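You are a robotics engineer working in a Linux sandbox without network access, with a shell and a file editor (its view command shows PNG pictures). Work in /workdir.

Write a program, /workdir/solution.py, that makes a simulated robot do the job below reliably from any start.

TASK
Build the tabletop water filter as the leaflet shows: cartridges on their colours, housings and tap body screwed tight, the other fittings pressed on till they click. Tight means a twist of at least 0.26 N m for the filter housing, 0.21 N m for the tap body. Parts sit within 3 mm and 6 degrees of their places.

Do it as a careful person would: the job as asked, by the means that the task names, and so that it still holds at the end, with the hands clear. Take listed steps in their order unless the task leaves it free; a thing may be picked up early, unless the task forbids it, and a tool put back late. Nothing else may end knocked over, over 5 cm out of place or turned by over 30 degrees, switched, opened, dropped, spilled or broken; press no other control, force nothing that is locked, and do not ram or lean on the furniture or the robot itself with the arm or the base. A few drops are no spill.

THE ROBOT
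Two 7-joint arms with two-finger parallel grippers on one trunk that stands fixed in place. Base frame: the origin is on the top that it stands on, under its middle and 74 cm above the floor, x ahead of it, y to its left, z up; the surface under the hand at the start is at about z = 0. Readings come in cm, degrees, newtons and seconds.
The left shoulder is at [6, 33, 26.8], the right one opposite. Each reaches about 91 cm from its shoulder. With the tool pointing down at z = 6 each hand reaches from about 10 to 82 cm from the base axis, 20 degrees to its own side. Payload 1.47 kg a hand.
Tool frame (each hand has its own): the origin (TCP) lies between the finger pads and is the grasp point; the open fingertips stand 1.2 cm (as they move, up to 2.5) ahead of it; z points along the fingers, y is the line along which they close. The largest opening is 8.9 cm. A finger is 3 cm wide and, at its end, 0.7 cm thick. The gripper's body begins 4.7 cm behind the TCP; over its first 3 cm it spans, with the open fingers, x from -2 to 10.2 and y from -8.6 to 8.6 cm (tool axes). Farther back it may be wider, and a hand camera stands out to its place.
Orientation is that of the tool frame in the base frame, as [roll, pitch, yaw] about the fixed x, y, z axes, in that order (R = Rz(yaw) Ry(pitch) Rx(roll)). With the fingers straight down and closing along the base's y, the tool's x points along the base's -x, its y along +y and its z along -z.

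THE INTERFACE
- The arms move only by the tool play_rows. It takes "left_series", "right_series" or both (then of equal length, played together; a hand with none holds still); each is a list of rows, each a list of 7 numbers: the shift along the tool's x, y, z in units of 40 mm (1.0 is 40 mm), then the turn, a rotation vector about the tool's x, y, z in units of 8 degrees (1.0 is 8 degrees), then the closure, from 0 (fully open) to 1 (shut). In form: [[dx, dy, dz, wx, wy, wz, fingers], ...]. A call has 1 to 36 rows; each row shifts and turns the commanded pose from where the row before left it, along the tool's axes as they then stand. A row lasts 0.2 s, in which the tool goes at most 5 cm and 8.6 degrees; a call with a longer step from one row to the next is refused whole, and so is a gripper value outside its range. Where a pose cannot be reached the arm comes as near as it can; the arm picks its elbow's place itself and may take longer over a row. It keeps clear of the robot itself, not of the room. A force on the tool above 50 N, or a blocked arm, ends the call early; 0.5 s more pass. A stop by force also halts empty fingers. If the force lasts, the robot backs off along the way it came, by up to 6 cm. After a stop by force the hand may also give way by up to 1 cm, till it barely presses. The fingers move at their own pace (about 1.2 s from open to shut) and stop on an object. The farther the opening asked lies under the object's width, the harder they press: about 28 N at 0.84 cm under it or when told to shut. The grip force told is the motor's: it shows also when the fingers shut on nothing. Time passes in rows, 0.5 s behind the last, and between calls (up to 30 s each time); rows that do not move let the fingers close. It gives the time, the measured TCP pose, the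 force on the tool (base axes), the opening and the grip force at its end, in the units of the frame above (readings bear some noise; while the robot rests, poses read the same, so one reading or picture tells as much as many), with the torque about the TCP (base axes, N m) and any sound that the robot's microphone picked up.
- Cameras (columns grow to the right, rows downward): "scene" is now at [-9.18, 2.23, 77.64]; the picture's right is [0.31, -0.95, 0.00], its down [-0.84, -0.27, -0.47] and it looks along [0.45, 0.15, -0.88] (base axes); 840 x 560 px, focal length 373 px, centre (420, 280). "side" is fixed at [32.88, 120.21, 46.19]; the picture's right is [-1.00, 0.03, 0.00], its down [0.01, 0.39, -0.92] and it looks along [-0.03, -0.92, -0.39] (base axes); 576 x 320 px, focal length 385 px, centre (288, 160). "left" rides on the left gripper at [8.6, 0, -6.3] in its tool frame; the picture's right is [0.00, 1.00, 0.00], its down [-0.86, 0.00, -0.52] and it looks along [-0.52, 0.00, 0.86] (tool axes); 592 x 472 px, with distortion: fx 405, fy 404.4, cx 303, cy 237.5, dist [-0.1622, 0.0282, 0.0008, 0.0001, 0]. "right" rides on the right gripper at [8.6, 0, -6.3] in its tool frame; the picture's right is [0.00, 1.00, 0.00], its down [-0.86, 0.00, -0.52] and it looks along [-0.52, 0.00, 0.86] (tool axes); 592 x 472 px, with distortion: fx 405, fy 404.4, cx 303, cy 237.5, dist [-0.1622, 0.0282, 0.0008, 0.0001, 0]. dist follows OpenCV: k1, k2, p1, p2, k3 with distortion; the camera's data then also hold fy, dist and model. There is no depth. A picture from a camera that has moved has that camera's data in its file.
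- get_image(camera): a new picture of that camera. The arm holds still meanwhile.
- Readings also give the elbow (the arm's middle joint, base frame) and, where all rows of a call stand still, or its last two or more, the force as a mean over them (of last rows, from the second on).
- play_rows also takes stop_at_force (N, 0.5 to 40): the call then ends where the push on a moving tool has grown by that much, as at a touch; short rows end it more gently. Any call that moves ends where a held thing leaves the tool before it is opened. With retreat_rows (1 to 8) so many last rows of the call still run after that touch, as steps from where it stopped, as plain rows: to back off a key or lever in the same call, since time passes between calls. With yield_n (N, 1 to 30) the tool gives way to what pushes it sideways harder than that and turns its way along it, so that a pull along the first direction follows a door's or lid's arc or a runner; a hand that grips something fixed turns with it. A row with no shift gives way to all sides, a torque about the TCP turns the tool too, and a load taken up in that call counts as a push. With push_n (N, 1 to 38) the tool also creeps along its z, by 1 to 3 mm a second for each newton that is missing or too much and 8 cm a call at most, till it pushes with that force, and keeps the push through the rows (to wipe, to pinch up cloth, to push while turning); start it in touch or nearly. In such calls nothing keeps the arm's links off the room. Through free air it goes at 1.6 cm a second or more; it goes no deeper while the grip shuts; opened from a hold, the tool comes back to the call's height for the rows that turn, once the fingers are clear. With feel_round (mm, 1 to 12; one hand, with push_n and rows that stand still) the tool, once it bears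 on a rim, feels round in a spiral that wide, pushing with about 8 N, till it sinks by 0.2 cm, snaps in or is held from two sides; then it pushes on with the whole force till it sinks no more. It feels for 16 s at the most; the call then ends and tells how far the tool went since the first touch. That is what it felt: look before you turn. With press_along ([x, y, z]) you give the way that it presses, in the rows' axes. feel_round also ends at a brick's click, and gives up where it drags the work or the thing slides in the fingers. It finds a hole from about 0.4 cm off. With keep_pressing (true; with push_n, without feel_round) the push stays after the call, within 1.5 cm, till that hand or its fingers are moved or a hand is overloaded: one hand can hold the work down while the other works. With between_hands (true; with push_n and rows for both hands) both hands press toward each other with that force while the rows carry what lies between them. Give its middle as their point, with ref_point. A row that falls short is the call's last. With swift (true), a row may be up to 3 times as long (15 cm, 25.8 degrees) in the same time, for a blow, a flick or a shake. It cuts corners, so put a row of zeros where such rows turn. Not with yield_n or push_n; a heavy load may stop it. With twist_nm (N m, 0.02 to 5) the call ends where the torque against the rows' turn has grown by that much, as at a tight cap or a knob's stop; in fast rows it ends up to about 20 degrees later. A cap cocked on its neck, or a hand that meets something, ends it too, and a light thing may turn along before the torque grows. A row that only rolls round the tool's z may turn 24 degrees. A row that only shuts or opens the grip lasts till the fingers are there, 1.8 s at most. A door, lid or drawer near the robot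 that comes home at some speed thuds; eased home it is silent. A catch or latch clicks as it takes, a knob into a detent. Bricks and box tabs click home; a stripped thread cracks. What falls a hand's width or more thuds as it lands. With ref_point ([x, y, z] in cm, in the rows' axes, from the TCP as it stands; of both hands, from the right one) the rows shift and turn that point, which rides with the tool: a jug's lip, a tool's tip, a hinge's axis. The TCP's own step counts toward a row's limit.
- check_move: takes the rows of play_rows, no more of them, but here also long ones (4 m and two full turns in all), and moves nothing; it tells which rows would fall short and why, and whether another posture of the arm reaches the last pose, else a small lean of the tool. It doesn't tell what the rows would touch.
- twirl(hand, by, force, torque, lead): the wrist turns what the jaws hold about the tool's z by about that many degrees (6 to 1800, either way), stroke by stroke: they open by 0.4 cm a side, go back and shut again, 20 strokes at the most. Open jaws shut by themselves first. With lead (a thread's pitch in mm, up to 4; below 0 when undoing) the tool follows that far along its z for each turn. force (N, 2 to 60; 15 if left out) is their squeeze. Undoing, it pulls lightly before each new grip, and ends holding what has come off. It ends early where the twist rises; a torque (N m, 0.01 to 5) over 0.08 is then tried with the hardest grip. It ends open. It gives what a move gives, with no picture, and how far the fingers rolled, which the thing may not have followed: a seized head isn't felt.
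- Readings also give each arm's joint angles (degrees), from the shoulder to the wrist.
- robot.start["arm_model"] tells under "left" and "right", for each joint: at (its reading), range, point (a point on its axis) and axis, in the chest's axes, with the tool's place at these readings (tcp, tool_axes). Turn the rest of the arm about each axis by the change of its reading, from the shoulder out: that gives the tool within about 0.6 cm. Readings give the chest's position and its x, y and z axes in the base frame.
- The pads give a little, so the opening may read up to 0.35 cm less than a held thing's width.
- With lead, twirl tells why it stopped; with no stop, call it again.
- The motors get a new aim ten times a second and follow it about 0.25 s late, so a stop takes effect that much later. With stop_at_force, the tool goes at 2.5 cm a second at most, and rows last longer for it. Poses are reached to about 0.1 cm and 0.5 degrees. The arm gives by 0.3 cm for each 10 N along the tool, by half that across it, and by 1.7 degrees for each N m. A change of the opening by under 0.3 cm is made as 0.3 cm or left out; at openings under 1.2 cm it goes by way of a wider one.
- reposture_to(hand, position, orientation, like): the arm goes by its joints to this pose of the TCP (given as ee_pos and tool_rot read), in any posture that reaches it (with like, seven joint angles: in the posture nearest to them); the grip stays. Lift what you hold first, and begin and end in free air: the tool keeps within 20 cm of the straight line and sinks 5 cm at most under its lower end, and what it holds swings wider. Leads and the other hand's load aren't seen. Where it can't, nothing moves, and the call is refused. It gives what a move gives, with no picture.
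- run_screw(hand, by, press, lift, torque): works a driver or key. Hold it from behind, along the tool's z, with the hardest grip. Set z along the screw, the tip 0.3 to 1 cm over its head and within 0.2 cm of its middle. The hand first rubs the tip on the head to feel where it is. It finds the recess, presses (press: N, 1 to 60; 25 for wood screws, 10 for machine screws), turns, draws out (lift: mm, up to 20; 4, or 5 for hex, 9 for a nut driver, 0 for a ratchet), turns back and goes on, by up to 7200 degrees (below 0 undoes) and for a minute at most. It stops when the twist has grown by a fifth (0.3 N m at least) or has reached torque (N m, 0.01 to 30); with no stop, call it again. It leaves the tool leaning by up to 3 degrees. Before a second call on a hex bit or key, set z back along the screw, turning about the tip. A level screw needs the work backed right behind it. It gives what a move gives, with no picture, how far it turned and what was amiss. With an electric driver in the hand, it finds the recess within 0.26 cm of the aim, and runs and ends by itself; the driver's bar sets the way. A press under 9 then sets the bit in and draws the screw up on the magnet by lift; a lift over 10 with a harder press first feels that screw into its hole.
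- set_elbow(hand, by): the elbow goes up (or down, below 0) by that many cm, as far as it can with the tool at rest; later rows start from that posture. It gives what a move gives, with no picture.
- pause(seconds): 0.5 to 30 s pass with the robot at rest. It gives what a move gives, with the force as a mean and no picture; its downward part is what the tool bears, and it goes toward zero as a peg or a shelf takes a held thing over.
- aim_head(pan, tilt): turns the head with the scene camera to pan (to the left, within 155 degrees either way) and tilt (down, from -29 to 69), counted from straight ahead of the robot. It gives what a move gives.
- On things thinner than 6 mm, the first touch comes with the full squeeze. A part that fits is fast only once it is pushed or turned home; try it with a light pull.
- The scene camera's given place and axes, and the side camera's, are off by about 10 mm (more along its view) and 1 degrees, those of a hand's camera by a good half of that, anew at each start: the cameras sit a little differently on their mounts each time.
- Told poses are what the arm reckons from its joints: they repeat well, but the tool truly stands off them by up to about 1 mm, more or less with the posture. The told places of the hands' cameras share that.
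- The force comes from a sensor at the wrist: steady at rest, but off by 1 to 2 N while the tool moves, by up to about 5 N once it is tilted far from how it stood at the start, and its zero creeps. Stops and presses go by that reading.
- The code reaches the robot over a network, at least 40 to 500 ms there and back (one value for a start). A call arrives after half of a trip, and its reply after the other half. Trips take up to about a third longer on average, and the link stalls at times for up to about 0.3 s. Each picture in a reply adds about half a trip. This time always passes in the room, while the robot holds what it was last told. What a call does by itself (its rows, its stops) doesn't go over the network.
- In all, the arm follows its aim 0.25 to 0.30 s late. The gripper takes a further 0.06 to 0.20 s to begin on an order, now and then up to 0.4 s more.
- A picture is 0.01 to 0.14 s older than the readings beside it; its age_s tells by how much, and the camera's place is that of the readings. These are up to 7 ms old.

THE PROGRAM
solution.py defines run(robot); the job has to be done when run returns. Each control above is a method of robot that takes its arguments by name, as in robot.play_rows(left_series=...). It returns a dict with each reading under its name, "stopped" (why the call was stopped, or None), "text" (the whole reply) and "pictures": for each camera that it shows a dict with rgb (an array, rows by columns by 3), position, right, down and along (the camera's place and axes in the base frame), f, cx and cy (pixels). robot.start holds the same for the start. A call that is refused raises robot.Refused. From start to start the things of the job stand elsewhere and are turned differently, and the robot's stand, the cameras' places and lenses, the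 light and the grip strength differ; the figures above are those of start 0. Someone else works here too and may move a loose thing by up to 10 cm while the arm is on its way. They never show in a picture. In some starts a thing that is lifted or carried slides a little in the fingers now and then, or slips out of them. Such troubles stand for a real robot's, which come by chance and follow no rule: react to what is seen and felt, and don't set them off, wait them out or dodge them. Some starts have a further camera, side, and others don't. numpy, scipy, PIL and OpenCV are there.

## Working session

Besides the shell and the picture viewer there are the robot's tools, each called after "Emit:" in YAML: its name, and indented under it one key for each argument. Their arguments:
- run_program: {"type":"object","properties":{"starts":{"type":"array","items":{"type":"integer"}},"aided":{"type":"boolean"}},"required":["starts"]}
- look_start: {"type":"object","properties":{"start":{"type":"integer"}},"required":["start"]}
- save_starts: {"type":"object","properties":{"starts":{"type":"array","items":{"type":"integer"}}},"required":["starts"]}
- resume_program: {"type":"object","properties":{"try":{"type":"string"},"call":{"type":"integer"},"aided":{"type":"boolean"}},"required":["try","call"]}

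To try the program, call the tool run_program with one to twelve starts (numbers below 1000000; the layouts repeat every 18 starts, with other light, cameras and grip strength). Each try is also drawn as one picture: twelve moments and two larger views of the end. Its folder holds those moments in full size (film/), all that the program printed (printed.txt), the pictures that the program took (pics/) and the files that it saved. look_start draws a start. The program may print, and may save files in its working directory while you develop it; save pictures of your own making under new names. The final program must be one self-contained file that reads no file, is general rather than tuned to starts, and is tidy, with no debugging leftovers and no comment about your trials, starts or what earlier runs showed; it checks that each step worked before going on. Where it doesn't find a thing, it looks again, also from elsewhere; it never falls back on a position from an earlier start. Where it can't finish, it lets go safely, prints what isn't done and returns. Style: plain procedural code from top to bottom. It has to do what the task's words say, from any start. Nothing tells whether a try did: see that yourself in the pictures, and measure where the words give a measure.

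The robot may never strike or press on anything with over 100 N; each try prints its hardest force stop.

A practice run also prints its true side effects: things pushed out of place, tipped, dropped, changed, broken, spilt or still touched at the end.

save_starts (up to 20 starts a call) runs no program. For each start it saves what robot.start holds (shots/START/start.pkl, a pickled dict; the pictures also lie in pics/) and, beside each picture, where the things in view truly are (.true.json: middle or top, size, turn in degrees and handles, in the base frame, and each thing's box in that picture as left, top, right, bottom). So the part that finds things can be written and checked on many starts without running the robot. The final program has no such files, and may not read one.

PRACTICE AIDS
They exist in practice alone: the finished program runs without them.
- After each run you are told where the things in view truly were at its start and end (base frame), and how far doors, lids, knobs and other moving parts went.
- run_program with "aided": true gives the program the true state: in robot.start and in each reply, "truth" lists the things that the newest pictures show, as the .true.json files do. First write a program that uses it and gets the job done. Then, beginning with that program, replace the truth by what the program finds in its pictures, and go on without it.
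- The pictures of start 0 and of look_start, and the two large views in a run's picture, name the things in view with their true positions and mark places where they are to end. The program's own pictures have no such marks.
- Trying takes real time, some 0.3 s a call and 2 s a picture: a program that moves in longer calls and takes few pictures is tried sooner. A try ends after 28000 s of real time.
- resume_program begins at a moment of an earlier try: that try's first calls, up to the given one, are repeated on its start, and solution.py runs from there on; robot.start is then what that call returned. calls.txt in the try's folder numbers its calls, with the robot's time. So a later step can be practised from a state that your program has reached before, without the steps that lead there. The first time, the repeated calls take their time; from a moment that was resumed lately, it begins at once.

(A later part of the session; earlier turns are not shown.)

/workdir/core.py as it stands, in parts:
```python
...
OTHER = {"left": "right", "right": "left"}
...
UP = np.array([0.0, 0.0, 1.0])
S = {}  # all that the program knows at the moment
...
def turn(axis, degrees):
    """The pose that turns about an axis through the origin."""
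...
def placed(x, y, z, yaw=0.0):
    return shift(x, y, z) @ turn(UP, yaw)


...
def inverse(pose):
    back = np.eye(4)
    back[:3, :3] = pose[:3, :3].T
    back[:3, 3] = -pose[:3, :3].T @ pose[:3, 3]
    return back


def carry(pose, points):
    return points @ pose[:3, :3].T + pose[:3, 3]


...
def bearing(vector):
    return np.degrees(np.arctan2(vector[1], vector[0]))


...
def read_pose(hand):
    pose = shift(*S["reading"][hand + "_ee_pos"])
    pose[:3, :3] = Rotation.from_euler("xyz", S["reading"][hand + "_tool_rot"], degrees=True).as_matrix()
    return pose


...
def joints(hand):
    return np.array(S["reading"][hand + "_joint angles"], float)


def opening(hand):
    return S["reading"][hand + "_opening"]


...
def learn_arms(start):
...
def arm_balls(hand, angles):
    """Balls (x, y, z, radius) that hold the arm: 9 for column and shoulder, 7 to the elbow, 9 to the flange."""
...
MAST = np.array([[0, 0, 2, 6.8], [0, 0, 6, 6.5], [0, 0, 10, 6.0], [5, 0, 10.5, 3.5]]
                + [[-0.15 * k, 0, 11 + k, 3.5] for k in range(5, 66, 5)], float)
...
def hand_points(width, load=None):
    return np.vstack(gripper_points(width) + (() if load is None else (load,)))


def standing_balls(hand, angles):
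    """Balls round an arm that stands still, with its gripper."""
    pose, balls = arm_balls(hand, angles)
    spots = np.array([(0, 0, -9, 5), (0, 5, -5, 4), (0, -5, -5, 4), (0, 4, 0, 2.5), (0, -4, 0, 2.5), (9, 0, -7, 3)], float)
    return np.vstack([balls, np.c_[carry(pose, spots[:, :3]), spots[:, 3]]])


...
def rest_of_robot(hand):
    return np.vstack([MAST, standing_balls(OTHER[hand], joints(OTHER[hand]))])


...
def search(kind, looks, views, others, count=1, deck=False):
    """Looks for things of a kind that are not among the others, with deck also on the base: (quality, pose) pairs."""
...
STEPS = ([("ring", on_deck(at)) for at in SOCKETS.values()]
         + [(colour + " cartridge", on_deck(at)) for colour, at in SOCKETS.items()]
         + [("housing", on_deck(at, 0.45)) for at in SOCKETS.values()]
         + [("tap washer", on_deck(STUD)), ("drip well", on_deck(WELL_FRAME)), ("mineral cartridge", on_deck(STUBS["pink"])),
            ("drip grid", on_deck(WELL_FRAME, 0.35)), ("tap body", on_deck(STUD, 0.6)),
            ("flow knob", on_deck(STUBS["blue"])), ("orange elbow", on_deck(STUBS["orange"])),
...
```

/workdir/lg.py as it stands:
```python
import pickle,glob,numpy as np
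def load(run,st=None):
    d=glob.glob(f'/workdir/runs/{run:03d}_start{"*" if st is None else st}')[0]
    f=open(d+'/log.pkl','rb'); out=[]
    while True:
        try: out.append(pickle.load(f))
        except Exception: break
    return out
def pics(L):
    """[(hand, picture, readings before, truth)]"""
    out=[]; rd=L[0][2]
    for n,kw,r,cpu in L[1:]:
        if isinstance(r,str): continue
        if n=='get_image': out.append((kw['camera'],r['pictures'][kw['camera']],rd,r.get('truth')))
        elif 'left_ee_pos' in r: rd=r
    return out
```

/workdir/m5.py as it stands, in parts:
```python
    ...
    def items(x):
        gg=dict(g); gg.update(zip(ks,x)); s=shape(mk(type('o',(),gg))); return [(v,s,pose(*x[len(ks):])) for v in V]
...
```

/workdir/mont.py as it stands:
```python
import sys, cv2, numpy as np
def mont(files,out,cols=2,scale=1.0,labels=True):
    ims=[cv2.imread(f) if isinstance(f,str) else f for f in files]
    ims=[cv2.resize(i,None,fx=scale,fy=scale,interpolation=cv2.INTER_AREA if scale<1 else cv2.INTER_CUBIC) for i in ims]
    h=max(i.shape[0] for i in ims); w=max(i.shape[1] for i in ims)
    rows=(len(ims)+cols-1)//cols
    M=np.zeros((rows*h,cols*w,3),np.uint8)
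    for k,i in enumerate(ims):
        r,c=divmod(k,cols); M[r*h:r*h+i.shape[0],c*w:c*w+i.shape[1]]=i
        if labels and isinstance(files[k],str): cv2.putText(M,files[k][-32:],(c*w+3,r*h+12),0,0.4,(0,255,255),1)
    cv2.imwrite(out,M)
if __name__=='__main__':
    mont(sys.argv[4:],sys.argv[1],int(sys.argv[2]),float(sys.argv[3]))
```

```bash
cd /workdir && cat > t31.py <<'E'
from dv import *
import glob,re,sys
for d in sorted(glob.glob('runs/0*_start*')):
    run,st=int(d[5:8]),int(d.split('start')[1])
    if run<int(sys.argv[1]): continue
    try: L=lg.load(run,st)
    except Exception as e: continue
    S.clear(); S.update(reading=L[0][2],views=[],fine={}); learn_arms(L[0][2]); lo=[]
    for i,(n,kw,r,cpu) in enumerate(L):
        if n not in('play_rows','reposture_to'): continue
        h=kw.get('hand') or ('left' if 'left_series' in kw else 'right')
        if isinstance(r,str): print(run,st,i,n,'REFUSED',r[:80],np.round(kw.get('position',[]),1),np.round(kw.get('like',[]))); continue
        S['reading']=r
        pose,balls=arm_balls(h,joints(h)); oth=rest_of_robot(h); skin=carry(pose,hand_points(round(opening(h),1)))
        a=np.linalg.norm(balls[9:,None,:3]-oth[:,:3],axis=2)-balls[9:,3:]-oth[:,3]; ia=np.unravel_index(a.argmin(),a.shape)
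        b=np.linalg.norm(skin[:,None]-oth[:,:3],axis=2)-oth[:,3]; ib=np.unravel_index(b.argmin(),b.shape)
        c=np.linalg.norm(skin[:,None]-balls[:12,:3],axis=2)-balls[:12,3]; ic=np.unravel_index(c.argmin(),c.shape)
        e=np.linalg.norm(balls[19:,None,:3]-balls[:9,:3],axis=2)-balls[19:,3:]-balls[:9,3]; ie=np.unravel_index(e.argmin(),e.shape)
        msg='arm-oth %.1f (%d,%d) skin-oth %.1f (%d) skin-own %.1f (%d) arm-own %.1f (%d,%d)'%(a.min(),ia[0]+9,ia[1]-len(MAST),b.min(),ib[1]-len(MAST),c.min(),ic[1],e.min(),ie[0]+19,ie[1])
        m=re.search(r'out of reach[^\n]*',r['text'])
        if m: print(run,st,i,h,re.findall(r'\(([^)]*)\)',m.group(0))[:1],msg)
        elif min(a.min(),b.min(),c.min(),e.min())<3.5: print('   ok',run,st,i,h,msg)
E
python3 t31.py 7 | cut -c1-220
```

```text
   ok 7 18 56 left arm-oth 10.9 (15,-6) skin-oth 22.0 (-14) skin-own 11.5 (6) arm-own 3.1 (19,6)
   ok 7 18 57 left arm-oth 13.1 (15,-6) skin-oth 21.8 (-14) skin-own 13.0 (6) arm-own 2.1 (19,6)
   ok 7 18 59 left arm-oth 12.5 (15,-6) skin-oth 22.0 (-14) skin-own 11.8 (6) arm-own 3.0 (19,6)
   ok 7 18 60 left arm-oth 12.5 (15,-6) skin-oth 21.8 (-14) skin-own 11.8 (6) arm-own 3.3 (19,6)
   ok 7 18 61 left arm-oth 13.2 (15,-6) skin-oth 21.8 (-14) skin-own 12.8 (6) arm-own 2.1 (19,6)
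   ok 7 18 63 left arm-oth 12.7 (15,-6) skin-oth 21.8 (-14) skin-own 11.7 (6) arm-own 2.9 (19,6)
   ok 7 18 64 left arm-oth 12.6 (15,-6) skin-oth 21.7 (-14) skin-own 11.6 (6) arm-own 2.9 (19,6)
   ok 7 18 65 left arm-oth 15.9 (12,-5) skin-oth 21.7 (-14) skin-own 12.8 (0) arm-own 1.7 (19,6)
   ok 7 18 66 left arm-oth 16.4 (12,-5) skin-oth 21.6 (-14) skin-own 12.8 (0) arm-own 1.7 (19,6)
   ok 7 18 68 left arm-oth 15.9 (15,-6) skin-oth 21.7 (-14) skin-own 12.4 (6) arm-own 3.4 (19,6)
   ok 7 18 69 left arm-oth 16.0 (15,-6) skin-oth 21.4 (-14) skin-own 12.1 (6) arm-own 3.1 (19,6)
   ok 7 18 70 left arm-oth 16.5 (12,-5) skin-oth 21.3 (-14) skin-own 12.5 (0) arm-own 1.5 (19,6)
   ok 7 18 72 left arm-oth 16.4 (15,-6) skin-oth 21.5 (-14) skin-own 12.2 (6) arm-own 3.2 (19,6)
   ok 7 9 52 right arm-oth 8.7 (14,-6) skin-oth 34.8 (-16) skin-own 10.3 (2) arm-own 2.3 (19,6)
   ok 7 9 54 right arm-oth 12.5 (14,-6) skin-oth 34.4 (-16) skin-own 10.4 (1) arm-own 1.3 (19,6)
   ok 7 9 55 right arm-oth 12.5 (14,-6) skin-oth 34.6 (-16) skin-own 10.7 (1) arm-own 1.3 (19,6)
   ok 7 9 98 right arm-oth 1.4 (15,-8) skin-oth 12.3 (-14) skin-own 11.4 (0) arm-own 11.6 (19,5)
   ok 7 9 99 right arm-oth 1.4 (15,-8) skin-oth 12.7 (-14) skin-own 11.5 (0) arm-own 11.6 (19,5)
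   ok 7 9 128 left arm-oth 4.4 (24,-14) skin-oth 3.4 (-14) skin-own 26.0 (6) arm-own 15.3 (19,7)
   ok 7 9 129 left arm-oth 4.4 (24,-14) skin-oth 3.3 (-14) skin-own 25.9 (6) arm-own 15.2 (19,7)
   ok 7 9 130 left arm-oth 9.0 (24,-14) skin-oth 2.0 (-14) skin-own 15.6 (3) arm-own 5.7 (19,5)
   ok 7 9 132 left arm-oth 8.1 (24,-14) skin-oth 1.3 (-14) skin-own 15.2 (3) arm-own 7.6 (19,5)
   ok 7 9 133 left arm-oth 8.0 (24,-14) skin-oth 1.2 (-14) skin-own 15.2 (3) arm-own 8.1 (19,5)
   ok 7 9 134 left arm-oth 8.0 (24,-14) skin-oth 1.2 (-14) skin-own 15.3 (3) arm-own 8.1 (19,5)
   ok 7 9 135 left arm-oth 11.9 (24,-14) skin-oth 2.6 (-14) skin-own 14.8 (4) arm-own 4.6 (19,5)
   ok 7 9 137 left arm-oth 7.8 (24,-11) skin-oth 2.1 (-14) skin-own 17.4 (6) arm-own 10.5 (19,7)
   ok 7 9 139 left arm-oth 5.9 (24,-14) skin-oth 1.1 (-14) skin-own 18.2 (6) arm-own 8.4 (19,7)
   ok 7 9 141 left arm-oth 3.6 (24,-14) skin-oth 0.9 (-14) skin-own 19.0 (6) arm-own 7.4 (19,6)
   ok 7 9 142 left arm-oth 3.7 (24,-14) skin-oth 0.9 (-14) skin-own 19.1 (6) arm-own 7.5 (19,6)
   ok 7 9 143 left arm-oth 7.3 (24,-14) skin-oth 0.9 (-14) skin-own 16.5 (6) arm-own 7.6 (19,7)
   ok 7 9 145 left arm-oth 5.9 (24,-14) skin-oth 1.6 (-14) skin-own 17.0 (6) arm-own 7.0 (19,7)
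   ok 7 9 146 left arm-oth 5.6 (24,-14) skin-oth 1.8 (-14) skin-own 17.2 (6) arm-own 6.9 (19,7)
   ok 7 9 147 left arm-oth 5.6 (24,-14) skin-oth 1.4 (-14) skin-own 17.2 (6) arm-own 6.9 (19,7)
   ok 7 9 148 left arm-oth 10.0 (21,-10) skin-oth 2.6 (-14) skin-own 15.8 (6) arm-own 8.5 (19,7)
   ok 7 9 152 left arm-oth 8.3 (24,-14) skin-oth 0.9 (-14) skin-own 20.9 (6) arm-own 14.3 (19,7)
   ok 7 9 154 left arm-oth 6.3 (24,-14) skin-oth 1.0 (-14) skin-own 21.9 (6) arm-own 13.9 (19,7)
   ok 7 9 155 left arm-oth 6.3 (24,-14) skin-oth 1.7 (-14) skin-own 21.9 (6) arm-own 13.9 (19,7)
   ok 7 9 164 right arm-oth 9.6 (24,-11) skin-oth 3.0 (-12) skin-own 17.0 (3) arm-own 13.7 (19,5)
   ok 7 9 166 right arm-oth 7.1 (24,-14) skin-oth -0.5 (-14) skin-own 17.5 (2) arm-own 11.9 (19,5)
   ok 7 9 168 right arm-oth 5.5 (24,-14) skin-oth -0.5 (-14) skin-own 17.3 (0) arm-own 11.6 (19,5)
   ok 7 9 169 right arm-oth 5.5 (24,-14) skin-oth -0.5 (-14) skin-own 17.7 (0) arm-own 11.6 (19,5)
   ok 7 9 170 right arm-oth 7.9 (24,-14) skin-oth 1.8 (-14) skin-own 23.7 (2) arm-own 20.5 (19,5)
   ok 7 9 172 right arm-oth 6.7 (24,-14) skin-oth 2.5 (-14) skin-own 23.8 (0) arm-own 20.6 (19,5)
   ok 7 9 173 right arm-oth 6.5 (24,-14) skin-oth 2.6 (-14) skin-own 23.7 (0) arm-own 20.6 (19,5)
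   ok 7 9 174 right arm-oth 6.5 (24,-14) skin-oth 2.3 (-14) skin-own 23.7 (0) arm-own 20.6 (19,5)
   ok 7 9 175 right arm-oth 11.1 (24,-14) skin-oth 3.4 (-14) skin-own 23.5 (3) arm-own 20.9 (19,5)
   ok 7 9 181 left arm-oth 9.5 (24,-14) skin-oth 2.2 (-14) skin-own 15.3 (3) arm-own 3.7 (19,6)
   ok 7 9 183 left arm-oth 5.4 (20,-11) skin-oth 2.3 (-14) skin-own 15.2 (3) arm-own 10.9 (19,7)
   ok 7 9 184 left arm-oth 5.4 (20,-11) skin-oth 2.9 (-14) skin-own 15.2 (3) arm-own 10.9 (19,7)
   ok 8 12 22 right arm-oth 11.0 (24,6) skin-oth 3.1 (6) skin-own 37.9 (11) arm-own 31.6 (19,8)
   ok 8 12 47 left arm-oth 8.2 (16,-7) skin-oth 17.3 (-14) skin-own 3.3 (6) arm-own 6.1 (24,6)
   ok 8 12 53 left arm-oth 5.3 (15,-7) skin-oth 28.3 (-14) skin-own 9.1 (6) arm-own 2.3 (19,6)
   ok 8 12 55 left arm-oth 9.8 (12,-7) skin-oth 28.1 (-14) skin-own 10.6 (6) arm-own 1.9 (19,6)
   ok 8 12 56 left arm-oth 9.8 (12,-7) skin-oth 28.1 (-14) skin-own 10.6 (6) arm-own 1.9 (19,6)
   ok 8 12 73 left arm-oth 16.4 (17,-7) skin-oth 21.0 (-14) skin-own 3.2 (6) arm-own 5.9 (24,6)
   ok 8 13 57 left arm-oth 2.8 (12,-7) skin-oth 33.2 (-14) skin-own 17.4 (6) arm-own 16.5 (19,8)
   ok 8 13 68 right arm-oth 3.4 (14,-7) skin-oth 33.2 (-14) skin-own 17.4 (6) arm-own 16.4 (19,8)
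   ok 8 13 79 left arm-oth 8.4 (21,-11) skin-oth 5.6 (-14) skin-own 16.6 (6) arm-own 1.5 (19,7)
   ok 8 13 81 left arm-oth 6.8 (15,-6) skin-oth 6.8 (-17) skin-own 17.7 (6) arm-own 1.2 (19,7)
   ok 8 13 82 left arm-oth 6.8 (15,-6) skin-oth 6.7 (-17) skin-own 17.7 (6) arm-own 1.2 (19,7)
   ok 8 13 83 left arm-oth 13.8 (24,-14) skin-oth 3.3 (-14) skin-own 17.3 (2) arm-own 9.2 (19,5)
   ok 8 13 87 left arm-oth 15.3 (24,-14) skin-oth 3.4 (-14) skin-own 17.1 (3) arm-own 8.0 (19,5)
   ok 8 13 88 left arm-oth 7.4 (20,-9) skin-oth 1.8 (-14) skin-own 18.0 (6) arm-own 10.4 (19,7)
   ok 8 13 90 left arm-oth 7.0 (20,-10) skin-oth 0.1 (-14) skin-own 18.0 (6) arm-own 8.6 (19,7)
   ok 8 13 91 left arm-oth 7.0 (20,-10) skin-oth 0.2 (-14) skin-own 18.0 (6) arm-own 8.6 (19,7)
   ok 8 13 113 right arm-oth 3.5 (14,-8) skin-oth 25.1 (6) skin-own 39.9 (8) arm-own 25.9 (19,8)
   ok 8 13 114 right arm-oth 3.4 (14,-8) skin-oth 25.0 (6) skin-own 39.9 (8) arm-own 25.8 (19,8)
   ok 8 13 115 right arm-oth 3.4 (14,-8) skin-oth 25.0 (6) skin-own 39.9 (8) arm-own 25.8 (19,8)
   ok 8 13 116 right arm-oth 3.5 (14,-8) skin-oth 25.2 (6) skin-own 40.0 (8) arm-own 25.9 (19,8)
   ok 8 13 117 right arm-oth 3.5 (14,-8) skin-oth 25.4 (6) skin-own 40.2 (8) arm-own 26.1 (19,8)
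   ok 8 13 132 right arm-oth 3.0 (14,-7) skin-oth 30.1 (11) skin-own 28.1 (7) arm-own 20.8 (19,8)
   ok 8 13 144 left arm-oth 2.9 (12,-7) skin-oth 33.2 (-14) skin-own 17.3 (6) arm-own 16.4 (19,7)
   ok 8 14 43 left arm-oth 2.5 (16,-6) skin-oth 6.7 (-14) skin-own 23.5 (6) arm-own 16.0 (19,7)
   ok 8 14 45 left arm-oth 0.9 (15,-6) skin-oth 7.8 (-14) skin-own 25.0 (7) arm-own 18.8 (19,8)
   ok 8 14 47 left arm-oth -0.2 (15,-6) skin-oth 7.2 (-14) skin-own 25.6 (7) arm-own 18.6 (19,8)
   ok 8 14 48 left arm-oth -0.2 (15,-6) skin-oth 7.1 (-14) skin-own 25.6 (7) arm-own 18.6 (19,8)
   ok 8 14 49 left arm-oth 3.0 (16,-6) skin-oth 8.6 (-14) skin-own 23.9 (7) arm-own 19.3 (19,8)
8 14 53 left ['row 9: the arm would meet the other arm; short by 3.4 cm and 0.0 degrees'] arm-oth 6.9 (22,9) skin-oth 1.5 (3) skin-own 30.4 (7) arm-own 17.3 (19,8)
   ok 8 14 54 left arm-oth 4.9 (22,10) skin-oth 1.2 (4) skin-own 29.5 (7) arm-own 17.2 (19,8)
   ok 9 15 65 left arm-oth 3.0 (24,-11) skin-oth 1.5 (-11) skin-own 9.5 (4) arm-own 8.5 (19,5)
   ok 9 15 66 left arm-oth 2.7 (24,-11) skin-oth 1.5 (-15) skin-own 9.8 (3) arm-own 7.9 (19,5)
   ok 9 15 68 left arm-oth 2.5 (24,-12) skin-oth 1.0 (-16) skin-own 9.7 (3) arm-own 6.1 (19,5)
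   ok 9 15 69 left arm-oth 2.5 (24,-12) skin-oth 1.0 (-16) skin-own 9.7 (3) arm-own 6.1 (19,5)
   ok 9 15 70 left arm-oth 3.3 (24,-9) skin-oth 1.9 (-10) skin-own 9.2 (5) arm-own 13.4 (19,5)
   ok 9 16 62 right arm-oth 2.5 (23,7) skin-oth 3.0 (6) skin-own 43.6 (11) arm-own 33.1 (19,8)
   ok 9 16 63 right arm-oth 2.3 (22,7) skin-oth 6.6 (6) skin-own 44.4 (11) arm-own 32.8 (19,8)
   ok 9 16 116 right arm-oth 10.1 (24,-14) skin-oth 2.8 (-14) skin-own 23.1 (4) arm-own 14.7 (19,5)
   ok 9 16 117 right arm-oth 10.1 (24,-14) skin-oth 3.0 (-14) skin-own 23.1 (4) arm-own 14.7 (19,5)
   ok 9 16 167 right arm-oth 10.2 (24,-14) skin-oth 3.2 (-14) skin-own 21.0 (6) arm-own 12.2 (19,7)
   ok 9 16 168 right arm-oth 10.2 (24,-14) skin-oth 3.1 (-14) skin-own 21.0 (6) arm-own 12.2 (19,7)
   ok 9 16 223 right arm-oth 10.2 (24,-14) skin-oth 3.2 (-14) skin-own 22.9 (4) arm-own 14.3 (19,5)
   ok 9 16 224 right arm-oth 10.2 (24,-14) skin-oth 3.1 (-14) skin-own 22.9 (4) arm-own 14.3 (19,5)
   ok 9 16 228 right arm-oth 10.1 (24,-14) skin-oth 3.1 (-14) skin-own 23.3 (4) arm-own 14.5 (19,5)
   ok 9 16 229 right arm-oth 10.1 (24,-14) skin-oth 3.3 (-14) skin-own 23.3 (4) arm-own 14.5 (19,5)
   ok 9 16 277 right arm-oth 10.1 (24,-14) skin-oth 3.2 (-14) skin-own 22.3 (6) arm-own 13.7 (19,7)
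   ok 9 16 278 right arm-oth 10.1 (24,-14) skin-oth 3.1 (-14) skin-own 22.3 (6) arm-own 13.7 (19,7)
   ok 9 16 331 right arm-oth 10.1 (24,-14) skin-oth 3.2 (-14) skin-own 21.7 (6) arm-own 13.0 (19,7)
   ok 9 16 332 right arm-oth 10.1 (24,-14) skin-oth 3.1 (-14) skin-own 21.7 (6) arm-own 13.0 (19,7)
   ok 9 16 385 right arm-oth 10.2 (24,-14) skin-oth 3.3 (-14) skin-own 21.3 (6) arm-own 12.7 (19,7)
   ok 9 16 386 right arm-oth 10.2 (24,-14) skin-oth 3.2 (-14) skin-own 21.3 (6) arm-own 12.7 (19,7)
   ok 9 16 451 left arm-oth 10.2 (24,-14) skin-oth 2.9 (-14) skin-own 25.5 (5) arm-own 16.2 (19,8)
   ok 9 16 452 left arm-oth 10.2 (24,-14) skin-oth 3.2 (-14) skin-own 25.5 (5) arm-own 16.2 (19,8)
   ok 9 16 577 left arm-oth 8.6 (24,-14) skin-oth 3.4 (-14) skin-own 17.4 (4) arm-own 9.2 (19,5)
   ok 9 16 581 left arm-oth 7.4 (24,-14) skin-oth 1.2 (-14) skin-own 23.5 (3) arm-own 14.4 (19,5)
   ok 9 16 583 left arm-oth 6.0 (24,-14) skin-oth 2.0 (-14) skin-own 23.6 (3) arm-own 14.4 (19,5)
   ok 9 16 584 left arm-oth 6.0 (24,-14) skin-oth 1.7 (-14) skin-own 23.6 (3) arm-own 14.4 (19,5)
   ok 9 16 585 left arm-oth 10.6 (24,-14) skin-oth 3.0 (-14) skin-own 23.2 (5) arm-own 15.3 (19,7)
   ok 9 17 119 left arm-oth 4.9 (18,-8) skin-oth 1.8 (-16) skin-own 33.7 (0) arm-own 24.6 (19,8)
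   ok 9 17 121 left arm-oth 4.9 (18,-9) skin-oth 1.4 (-17) skin-own 33.5 (0) arm-own 24.2 (19,8)
   ok 9 17 122 left arm-oth 4.9 (18,-9) skin-oth 1.5 (-17) skin-own 33.6 (0) arm-own 24.2 (19,8)
   ok 9 17 139 right arm-oth 2.9 (17,-9) skin-oth 7.3 (1) skin-own 42.6 (0) arm-own 25.3 (19,8)
   ok 9 17 141 right arm-oth 3.2 (17,-10) skin-oth 7.0 (0) skin-own 42.6 (0) arm-own 25.8 (19,8)
   ok 9 17 142 right arm-oth 3.1 (17,-10) skin-oth 7.0 (0) skin-own 42.4 (0) arm-own 25.7 (19,8)
   ok 9 17 143 right arm-oth 3.3 (18,-10) skin-oth 7.2 (3) skin-own 42.3 (10) arm-own 24.6 (19,8)
   ok 9 17 144 right arm-oth 3.2 (18,-8) skin-oth 4.5 (6) skin-own 41.3 (9) arm-own 24.0 (19,8)
   ok 9 17 145 right arm-oth 2.5 (22,8) skin-oth 8.6 (6) skin-own 39.9 (10) arm-own 28.0 (19,8)
   ok 10 19 86 right arm-oth 6.6 (20,-10) skin-oth 3.1 (-14) skin-own 27.8 (6) arm-own 17.7 (19,8)
   ok 10 19 87 right arm-oth 6.6 (20,-10) skin-oth 3.2 (-14) skin-own 27.8 (6) arm-own 17.7 (19,8)
   ok 10 20 163 left arm-oth 10.7 (24,-14) skin-oth 3.2 (-14) skin-own 16.4 (6) arm-own 8.7 (19,6)
   ok 10 20 164 left arm-oth 10.7 (24,-14) skin-oth 3.2 (-14) skin-own 16.4 (6) arm-own 8.7 (19,6)
   ok 10 20 205 left arm-oth 10.8 (24,-14) skin-oth 3.3 (-14) skin-own 16.3 (6) arm-own 8.7 (19,6)
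   ok 10 20 206 left arm-oth 10.8 (24,-14) skin-oth 3.4 (-14) skin-own 16.3 (6) arm-own 8.7 (19,6)
   ok 10 21 104 left arm-oth 2.6 (19,-8) skin-oth 4.1 (4) skin-own 34.8 (6) arm-own 23.1 (19,8)
   ok 10 21 105 left arm-oth 2.4 (19,-8) skin-oth 4.4 (3) skin-own 34.8 (6) arm-own 22.7 (19,8)
   ok 10 21 107 left arm-oth 1.8 (19,-9) skin-oth 4.4 (3) skin-own 34.8 (6) arm-own 21.9 (19,8)
   ok 10 21 108 left arm-oth 1.9 (19,-9) skin-oth 4.4 (3) skin-own 34.8 (6) arm-own 21.9 (19,8)
10 21 267 right ["row 22: the arm would meet the robot's body; short by 1.7 cm and 0.0 degrees"] arm-oth 16.6 (14,-6) skin-oth 33.0 (-15) skin-own 3.0 (1) arm-own 7.3 (19,6)
   ok 10 21 268 right arm-oth 16.4 (14,-6) skin-oth 33.0 (-15) skin-own 3.1 (1) arm-own 7.3 (19,6)
   ok 10 21 269 right arm-oth 20.0 (14,-5) skin-oth 33.2 (-15) skin-own 3.5 (1) arm-own 8.0 (19,7)
   ok 10 21 271 right arm-oth 25.3 (9,-9) skin-oth 32.8 (-16) skin-own 2.8 (0) arm-own 8.1 (19,7)
   ok 10 21 272 right arm-oth 25.3 (9,-9) skin-oth 33.1 (-16) skin-own 3.3 (0) arm-own 8.1 (19,7)
10 21 380 reposture_to REFUSED it found no way there; nothing moved [ 16.8 -26.7  14.5] [ 79.  21.   0. 108.   1.  36.  -4.]
10 21 382 left ['row 7: the arm would meet the other arm; short by 0.8 cm and 2.0 degrees'] arm-oth 6.5 (24,8) skin-oth 2.2 (8) skin-own 39.1 (11) arm-own 32.1 (19,8)
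   ok 10 21 383 left arm-oth 6.6 (24,8) skin-oth 2.2 (8) skin-own 39.1 (11) arm-own 32.1 (19,8)
10 21 384 left ['row 1: the arm would meet the other arm; short by 1.6 cm and 6.0 degrees'] arm-oth 6.6 (24,8) skin-oth 2.2 (8) skin-own 39.1 (11) arm-own 32.1 (19,8)
   ok 10 21 385 left arm-oth 6.6 (24,8) skin-oth 2.2 (8) skin-own 39.1 (11) arm-own 32.1 (19,8)
10 21 386 left ['row 1: the arm would meet the other arm; short by 1.3 cm and 7.0 degrees'] arm-oth 6.6 (24,8) skin-oth 2.2 (8) skin-own 39.1 (11) arm-own 32.1 (19,8)
   ok 10 21 387 left arm-oth 6.6 (24,8) skin-oth 2.2 (8) skin-own 39.1 (11) arm-own 32.1 (19,8)
   ok 10 21 393 left arm-oth 1.8 (24,7) skin-oth 0.1 (6) skin-own 39.9 (11) arm-own 34.2 (19,8)
   ok 10 21 394 left arm-oth 1.7 (23,6) skin-oth 2.1 (3) skin-own 43.2 (11) arm-own 32.2 (19,8)
   ok 10 21 396 left arm-oth 3.1 (23,6) skin-oth 2.5 (0) skin-own 43.3 (11) arm-own 32.8 (19,8)
   ok 10 21 397 left arm-oth 3.0 (23,6) skin-oth 2.9 (0) skin-own 43.3 (11) arm-own 32.8 (19,8)
   ok 10 22 48 right arm-oth 3.3 (23,7) skin-oth 3.6 (6) skin-own 42.1 (11) arm-own 35.2 (19,8)
   ok 10 22 49 right arm-oth 3.2 (21,7) skin-oth 4.6 (6) skin-own 43.5 (11) arm-own 34.6 (19,8)
   ok 10 22 135 left arm-oth 4.3 (24,-14) skin-oth 2.5 (-14) skin-own 27.0 (3) arm-own 14.4 (19,5)
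   ok 10 22 137 left arm-oth 2.8 (24,-14) skin-oth 1.8 (-14) skin-own 27.4 (3) arm-own 15.0 (19,5)
   ok 10 22 138 left arm-oth 2.7 (24,-14) skin-oth 1.6 (-14) skin-own 27.3 (3) arm-own 14.8 (19,5)
   ok 10 22 140 left arm-oth 0.2 (15,-6) skin-oth 7.1 (-16) skin-own 36.9 (10) arm-own 32.1 (19,8)
   ok 10 22 142 left arm-oth -1.5 (15,-7) skin-oth 6.5 (-17) skin-own 36.2 (0) arm-own 32.0 (19,8)
   ok 10 22 143 left arm-oth -1.5 (15,-7) skin-oth 6.9 (0) skin-own 36.1 (0) arm-own 32.0 (19,8)
   ok 10 22 144 left arm-oth -0.1 (15,-6) skin-oth 7.1 (-16) skin-own 36.3 (0) arm-own 32.2 (19,8)
10 22 145 left ['row 2: the arm would meet the other arm; short by 4.1 cm and 0.0 degrees'] arm-oth 1.3 (15,-6) skin-oth 6.9 (-14) skin-own 35.7 (10) arm-own 32.8 (19,8)
```

```bash
cd /workdir && ls runs/010_start21/o | sed -n 30,60p | tr '\n' ' '; python3 - <<'E'
import cv2,glob
from mont import mont
fs=[glob.glob('runs/010_start21/o/%04d_*.jpg'%n)[0] for n in (251,257,266,324) if glob.glob('runs/010_start21/o/%04d_*.jpg'%n)]
print(fs); mont(fs,'v/a.png',2,0.9)
import lg
L=lg.load(10,21); print([t for t in L[266][2]['truth'] if 'well' in t['name']])
E
```

```text
0212_see.jpg 0216_held.jpg 0218_held.jpg 0236_after.jpg 0239_see.jpg 0244_held.jpg 0248_after.jpg 0251_see.jpg 0255_base.jpg 0255_held.jpg 0257_held.jpg 0266_after.jpg 0270_see.jpg 0277_held.jpg 0282_see.jpg 0288_held.jpg 0302_after.jpg 0302_base.jpg 0304_see.jpg 0310_base.jpg 0310_held.jpg 0324_after.jpg 0327_see.jpg 0334_held.jpg 0345_see.jpg 0357_see.jpg 0364_held.jpg 0373_after.jpg 0373_base.jpg 0395_see.jpg 0399_base.jpg ['runs/010_start21/o/0251_see.jpg', 'runs/010_start21/o/0257_held.jpg', 'runs/010_start21/o/0266_after.jpg', 'runs/010_start21/o/0324_after.jpg']
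[{'name': 'drip well', 'centre': [28.7, -32.8, 4.9], 'size': [6.6, 5.6, 1.8], 'yaw': -91.0, 'tilt': 5, 'foot_top_z': [3.7, 6.1]}]
```

View /workdir/v/a.png

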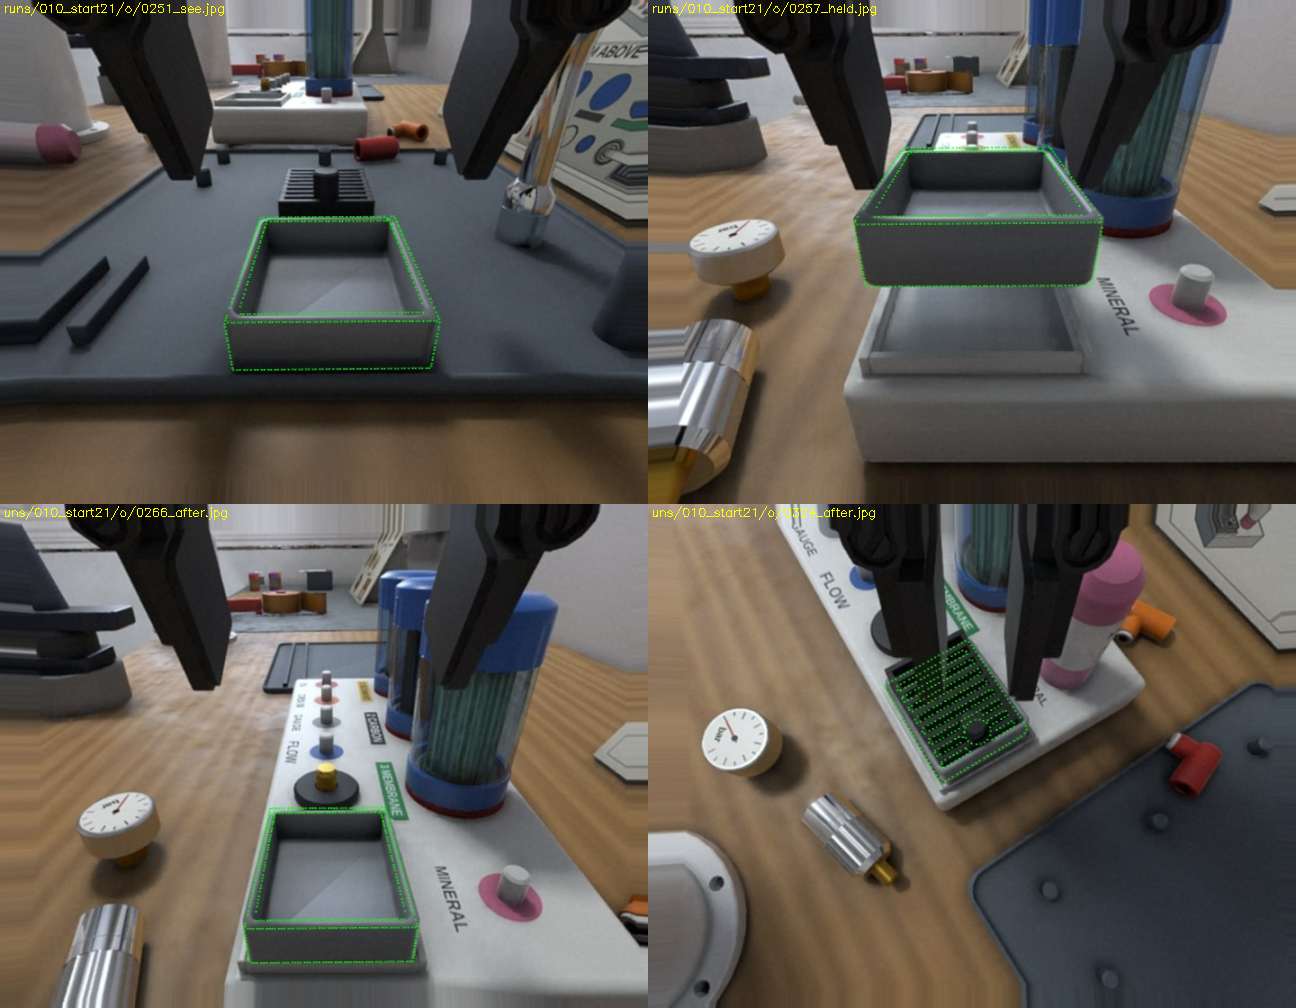

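```bash
cd /workdir && cat lg.py; cat > t32.py <<'E'
# true offset of held things at the first touch, in the tool's yaw frame
from dv import *
import glob,re,sys
TN={'housing':'filter housing','ring':'sealing ring','gauge':'pressure gauge'}
rows={}
for d in sorted(glob.glob('runs/0*_start*')):
    run,st=int(d[5:8]),int(d.split('start')[1])
    if run<int(sys.argv[1]): continue
    L=lg.load(run,st); N=[l.split() for l in open(d+'/notes.txt') if l[0].isdigit()]
    tr=lambda i:L[i][2].get('truth') or []
    allb=[t for i in range(len(L)) if isinstance(L[i][2],dict) for t in tr(i) if t['name']=='filter base']
    if not allb: continue
    Sx=pickle.load(open(sorted(glob.glob(d+'/state*.pkl'))[0],'rb')); yaw=bearing(Sx['base']['pose'][:3,0])
    B=placed(*allb[0]['centre'][:2],0,yaw); last=None
    for w in N:
        if w[2]=='held': last=int(w[0]); kind=' '.join(w[3:5]) if w[4][0].isalpha() else w[3]
        if w[2]=='touch' and last:
            i=int(w[0]); h=L[last][1]['camera']; j=last-1
            while L[j][0]=='get_image': j-=1
            a,b=L[j][2],L[i][2]; T=[t for t in tr(last) if t['name']==TN.get(kind,kind)]; last=None
            if not T: continue
            c=np.array(min(T,key=lambda t:np.linalg.norm(np.array(t['centre'])-a[h+'_ee_pos']))['centre'])+np.array(b[h+'_ee_pos'])-a[h+'_ee_pos']
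            seats=[(B@p)[:3,3] for k,p in STEPS if k==kind]; s=min(seats,key=lambda s:np.linalg.norm(s[:2]-c[:2]))
            S['reading']=b; P=read_pose(h); e=(turn(UP,-bearing(P[:3,0]))[:3,:3]@(c-s))[:2]; eb=(B[:3,:3].T@(c-s))[:2]
            rows.setdefault(kind.split()[-1],[]).append((*e,*eb))
            if len(sys.argv)>2 and kind in sys.argv[2]: print(run,st,i,h,kind,e,eb,'tilt %.0f'%np.degrees(np.arcsin(P[2,0])),'camdir %.0f'%bearing((inverse(B)@P)[:3,0]))
for k,v in rows.items(): v=np.array(v); print(k,len(v),'median',np.median(v,0),'sd',v.std(0))
E
python3 t32.py 8 ring
```

```text
import pickle,glob,numpy as np
def load(run,st=None):
    d=glob.glob(f'/workdir/runs/{run:03d}_start{"*" if st is None else st}')[0]
    f=open(d+'/log.pkl','rb'); out=[]
    while True:
        try: out.append(pickle.load(f))
        except Exception: break
    return out
def pics(L):
    """[(hand, picture, readings before, truth)]"""
    out=[]; rd=L[0][2]
    for n,kw,r,cpu in L[1:]:
        if isinstance(r,str): continue
        if n=='get_image': out.append((kw['camera'],r['pictures'][kw['camera']],rd,r.get('truth')))
        elif 'left_ee_pos' in r: rd=r
    return out
8 12 45 left ring [-0.26  0.07] [-0.08  0.26] tilt -31 camdir -58
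8 12 55 left ring [0.17 0.22] [-0.01  0.28] tilt -1 camdir 39
8 12 65 left ring [-0.12  0.13] [-0.09  0.15] tilt 0 camdir -10
8 14 47 left ring [-0.18 -0.18] [-0.12  0.23] tilt -23 camdir -107
9 15 55 right ring [ 0.21 -0.11] [-0.05  0.23] tilt -0 camdir 129
9 16 52 left ring [0.13 0.17] [-0.01  0.21] tilt -16 camdir 40
9 16 71 right ring [0.17 0.07] [-0.17  0.08] tilt 20 camdir 133
9 17 55 right ring [ 0.26 -0.26] [-0.21  0.3 ] tilt -1 camdir 171
10 19 52 right ring [-0.09 -0.08] [-0.12  0.04] tilt 0 camdir -61
10 19 68 right ring [-0.12  0.12] [0.04 0.16] tilt 1 camdir -61
10 19 80 right ring [-0.   -0.16] [-0.16 -0.  ] tilt -0 camdir -89
10 20 52 left ring [-0.24  0.31] [-0.38  0.1 ] tilt 17 camdir 37
10 20 70 left ring [0.12 0.14] [-0.14  0.12] tilt -22 camdir 90
10 20 82 left ring [0.18 0.21] [-0.09  0.26] tilt -17 camdir 59
10 21 52 left ring [-0.07  0.18] [-0.18  0.06] tilt 18 camdir 51
10 21 62 left ring [-0.27  0.31] [-0.38  0.15] tilt 19 camdir 27
10 21 83 right ring [ 0.17 -0.04] [-0.06  0.17] tilt 25 camdir 124
10 22 55 right ring [0.4  0.02] [-0.27  0.29] tilt 1 camdir 130
10 22 65 right ring [0.36 0.08] [-0.24  0.28] tilt -0 camdir 118
10 22 81 right ring [0.26 0.05] [-0.17  0.2 ] tilt -1 camdir 118
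ring 20 median [ 0.13  0.08 -0.13  0.19] sd [0.2  0.16 0.11 0.09]
cartridge 13 median [ 0.15  0.16 -0.06  0.23] sd [0.15 0.1  0.05 0.1 ]
grid 3 median [ 0.22 -0.11 -0.07  0.24] sd [0.18 0.19 0.07 0.06]
elbow 2 median [ 0.38 -0.08 -0.09  0.03] sd [0.03 0.09 0.08 0.38]
gauge 5 median [-0.    0.22 -0.2   0.3 ] sd [2.25 2.53 1.51 3.05]
housing 9 median [ 0.16  0.   -0.06  0.19] sd [0.05 0.13 0.05 0.06]
washer 3 median [ 0.44 -0.14 -0.31  0.34] sd [0.26 0.08 0.09 0.07]
well 2 median [0.35 0.17 0.02 0.35] sd [0.15 0.02 0.18 0.15]
```

```bash
cd /workdir && cat > t33.py <<'E'
from dv import *
for run,st,i,h in ((10,22,145,'left'),(10,22,144,'left'),(10,22,140,'left'),(10,21,382,'left'),(10,21,393,'left'),(10,21,394,'left'),(8,14,53,'left'),(9,16,63,'right'),(9,17,145,'right'),(10,22,48,'right')):
    L=lg.load(run,st); S.clear(); S.update(reading=L[0][2],views=[],fine={}); learn_arms(L[0][2]); S['reading']=L[i][2]
    pose,balls=arm_balls(h,joints(h)); oth=standing_balls(OTHER[h],joints(OTHER[h])); skin=carry(pose,hand_points(4.0))
    a=np.linalg.norm(balls[9:,None,:3]-oth[:,:3],axis=2)-balls[9:,3:]-oth[:,3]; ia=np.unravel_index(a.argmin(),a.shape)
    b=np.linalg.norm(skin[:,None]-oth[:,:3],axis=2)-oth[:,3]; ib=np.unravel_index(b.argmin(),b.shape)
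    print(run,st,i,'arm %.1f'%a.min(),ia[0]+9,ia[1],balls[ia[0]+9,:3],oth[ia[1],:3],'skin %.1f'%b.min(),ib[1],hand_points(4.0)[ib[0]],joints(h),joints(OTHER[h]))
E
python3 t33.py; python3 -c "
import lg
L=lg.load(10,22); print(L[145][2]['text'][:900])"
```

```text
10 22 145 arm 2.0 22 7 [ 15.65 -23.17  33.77] [ 13.81 -34.91  33.75] skin 7.8 2 [10.3  1.4 -6.7] [112.3  32.4 -39.   98.1  15.8  87.  -13.3] [-110.2   -7.4   -4.2   89.9   -0.5   97.5    0.6]
10 22 144 arm 2.3 22 6 [ 15.57 -23.24  28.83] [ 12.56 -35.41  26.81] skin 7.7 1 [10.3  1.4 -6.7] [110.5  36.6 -36.2 100.1  17.8  81.  -14.1] [-110.2   -7.4   -4.2   89.9   -0.5   97.5    0.6]
10 22 140 arm 2.7 22 7 [ 15.36 -22.94  30.08] [ 13.81 -34.91  33.75] skin 7.3 1 [10.3  1.4 -6.7] [111.7  35.  -37.2 101.   18.2  79.8 -13.5] [-110.2   -7.4   -4.2   89.9   -0.5   97.6    0.6]
10 21 382 arm 6.5 24 8 [ 21.03 -20.59  44.44] [ 12.21 -33.63  39.69] skin 2.7 7 [ 0.9   7.4  -5.36] [73.7 16.4 -1.  84.9 10.  81.1 45.3] [-111.4   -7.4   -3.    90.    -0.5   97.4    0.5]
10 21 393 arm 1.8 24 7 [ 23.07 -27.99  33.  ] [ 13.79 -35.08  33.74] skin 0.4 6 [ 0.9  -7.4  -5.36] [  73.7   37.8   -1.5   70.3   13.8   80.  -124.2] [-111.4   -7.4   -3.1   89.9   -0.5   97.4    0.5]
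10 21 394 arm 1.7 23 6 [ 21.74 -27.64  27.14] [ 12.53 -35.54  26.8 ] skin 2.1 3 [10.3 -1.4 -6.7] [  74.6   40.6    0.9   83.6   14.1   63.6 -124.5] [-111.3   -7.4   -3.1   89.9   -0.5   97.4    0.5]
8 14 53 arm 6.9 22 9 [ 10.27 -12.55  34.3 ] [  7.64 -28.72  37.88] skin 1.5 3 [10.3  1.4 -6.7] [ 21.1  28.7  64.4 126.7 -46.9  32.6  29.6] [-111.   -22.6   -3.2  117.4   -1.1   85.1    1.2]
9 16 63 arm 2.3 22 7 [24.07 28.64 31.81] [13.85 34.91 33.75] skin 6.6 6 [ -1.49  -4.25 -12.  ] [73.  45.7 -0.2 80.1 -8.8 40.6 29.5] [-110.3   -7.6   -4.1   90.1   -0.5   97.5    0.4]
9 17 145 arm 2.5 22 8 [14.19 21.63 36.77] [12.21 33.48 39.7 ] skin 8.6 6 [  1.49  -4.25 -12.  ] [ 73.3  22.1   6.5 103.1 -47.   65.8  47.7] [-110.2   -7.4   -4.3   89.8   -0.5   97.6    0.6]
10 22 48 arm 3.3 23 7 [26.57 31.74 34.24] [13.77 35.08 33.75] skin 3.6 6 [ -5.5  -1.4 -14.5] [72.7 48.3 -0.6 60.1  0.3 71.6 53.2] [-111.2   -7.2   -3.4   89.7   -0.4   97.7    0.3]
t: 302.1
left_ee_pos: [13.55, -10.87, 12.09]
left_tool_rot: [179.9, 30.0, -80.7]
left_contact_force: [0.2, -0.5, -0.5]
left_torque: [0.05, 0.02, 0.0]
left_opening: 3.8
left_gripper_force: 28.3
left_joint angles: [112.3, 32.4, -39.0, 98.1, 15.8, 87.0, -13.3]
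left_elbow: [1.8, 14.0, 49.4]
left hand out of reach, approached as far as the arm can: row 2 (row 2: the arm would meet the other arm; short by 4.1 cm and 0.0 degrees)
right_ee_pos: [-11.66, -71.07, 43.95]
right_tool_rot: [-180.0, 0.1, -115.0]
right_contact_force: [-0.1, 0.0, 0.1]
right_torque: [0.01, -0.04, 0.0]
right_opening: 1.48
right_gripper_force: 0.1
right_joint angles: [-110.2, -7.4, -4.2, 89.9, -0.5, 97.5, 0.6]
right_elbow: [5.09, -34.2, 56.48]
left joints allow a turn about the tool's z of: [170.0, 0.0]
chest position: [-0.01, 0.01, 26.81]
chest axes: [[1.0, 0.0, 0.0], [0.0, 1.0, 0.0], [0.0, 0.0, 1.0]]
head pan, tilt: [-8.2
```

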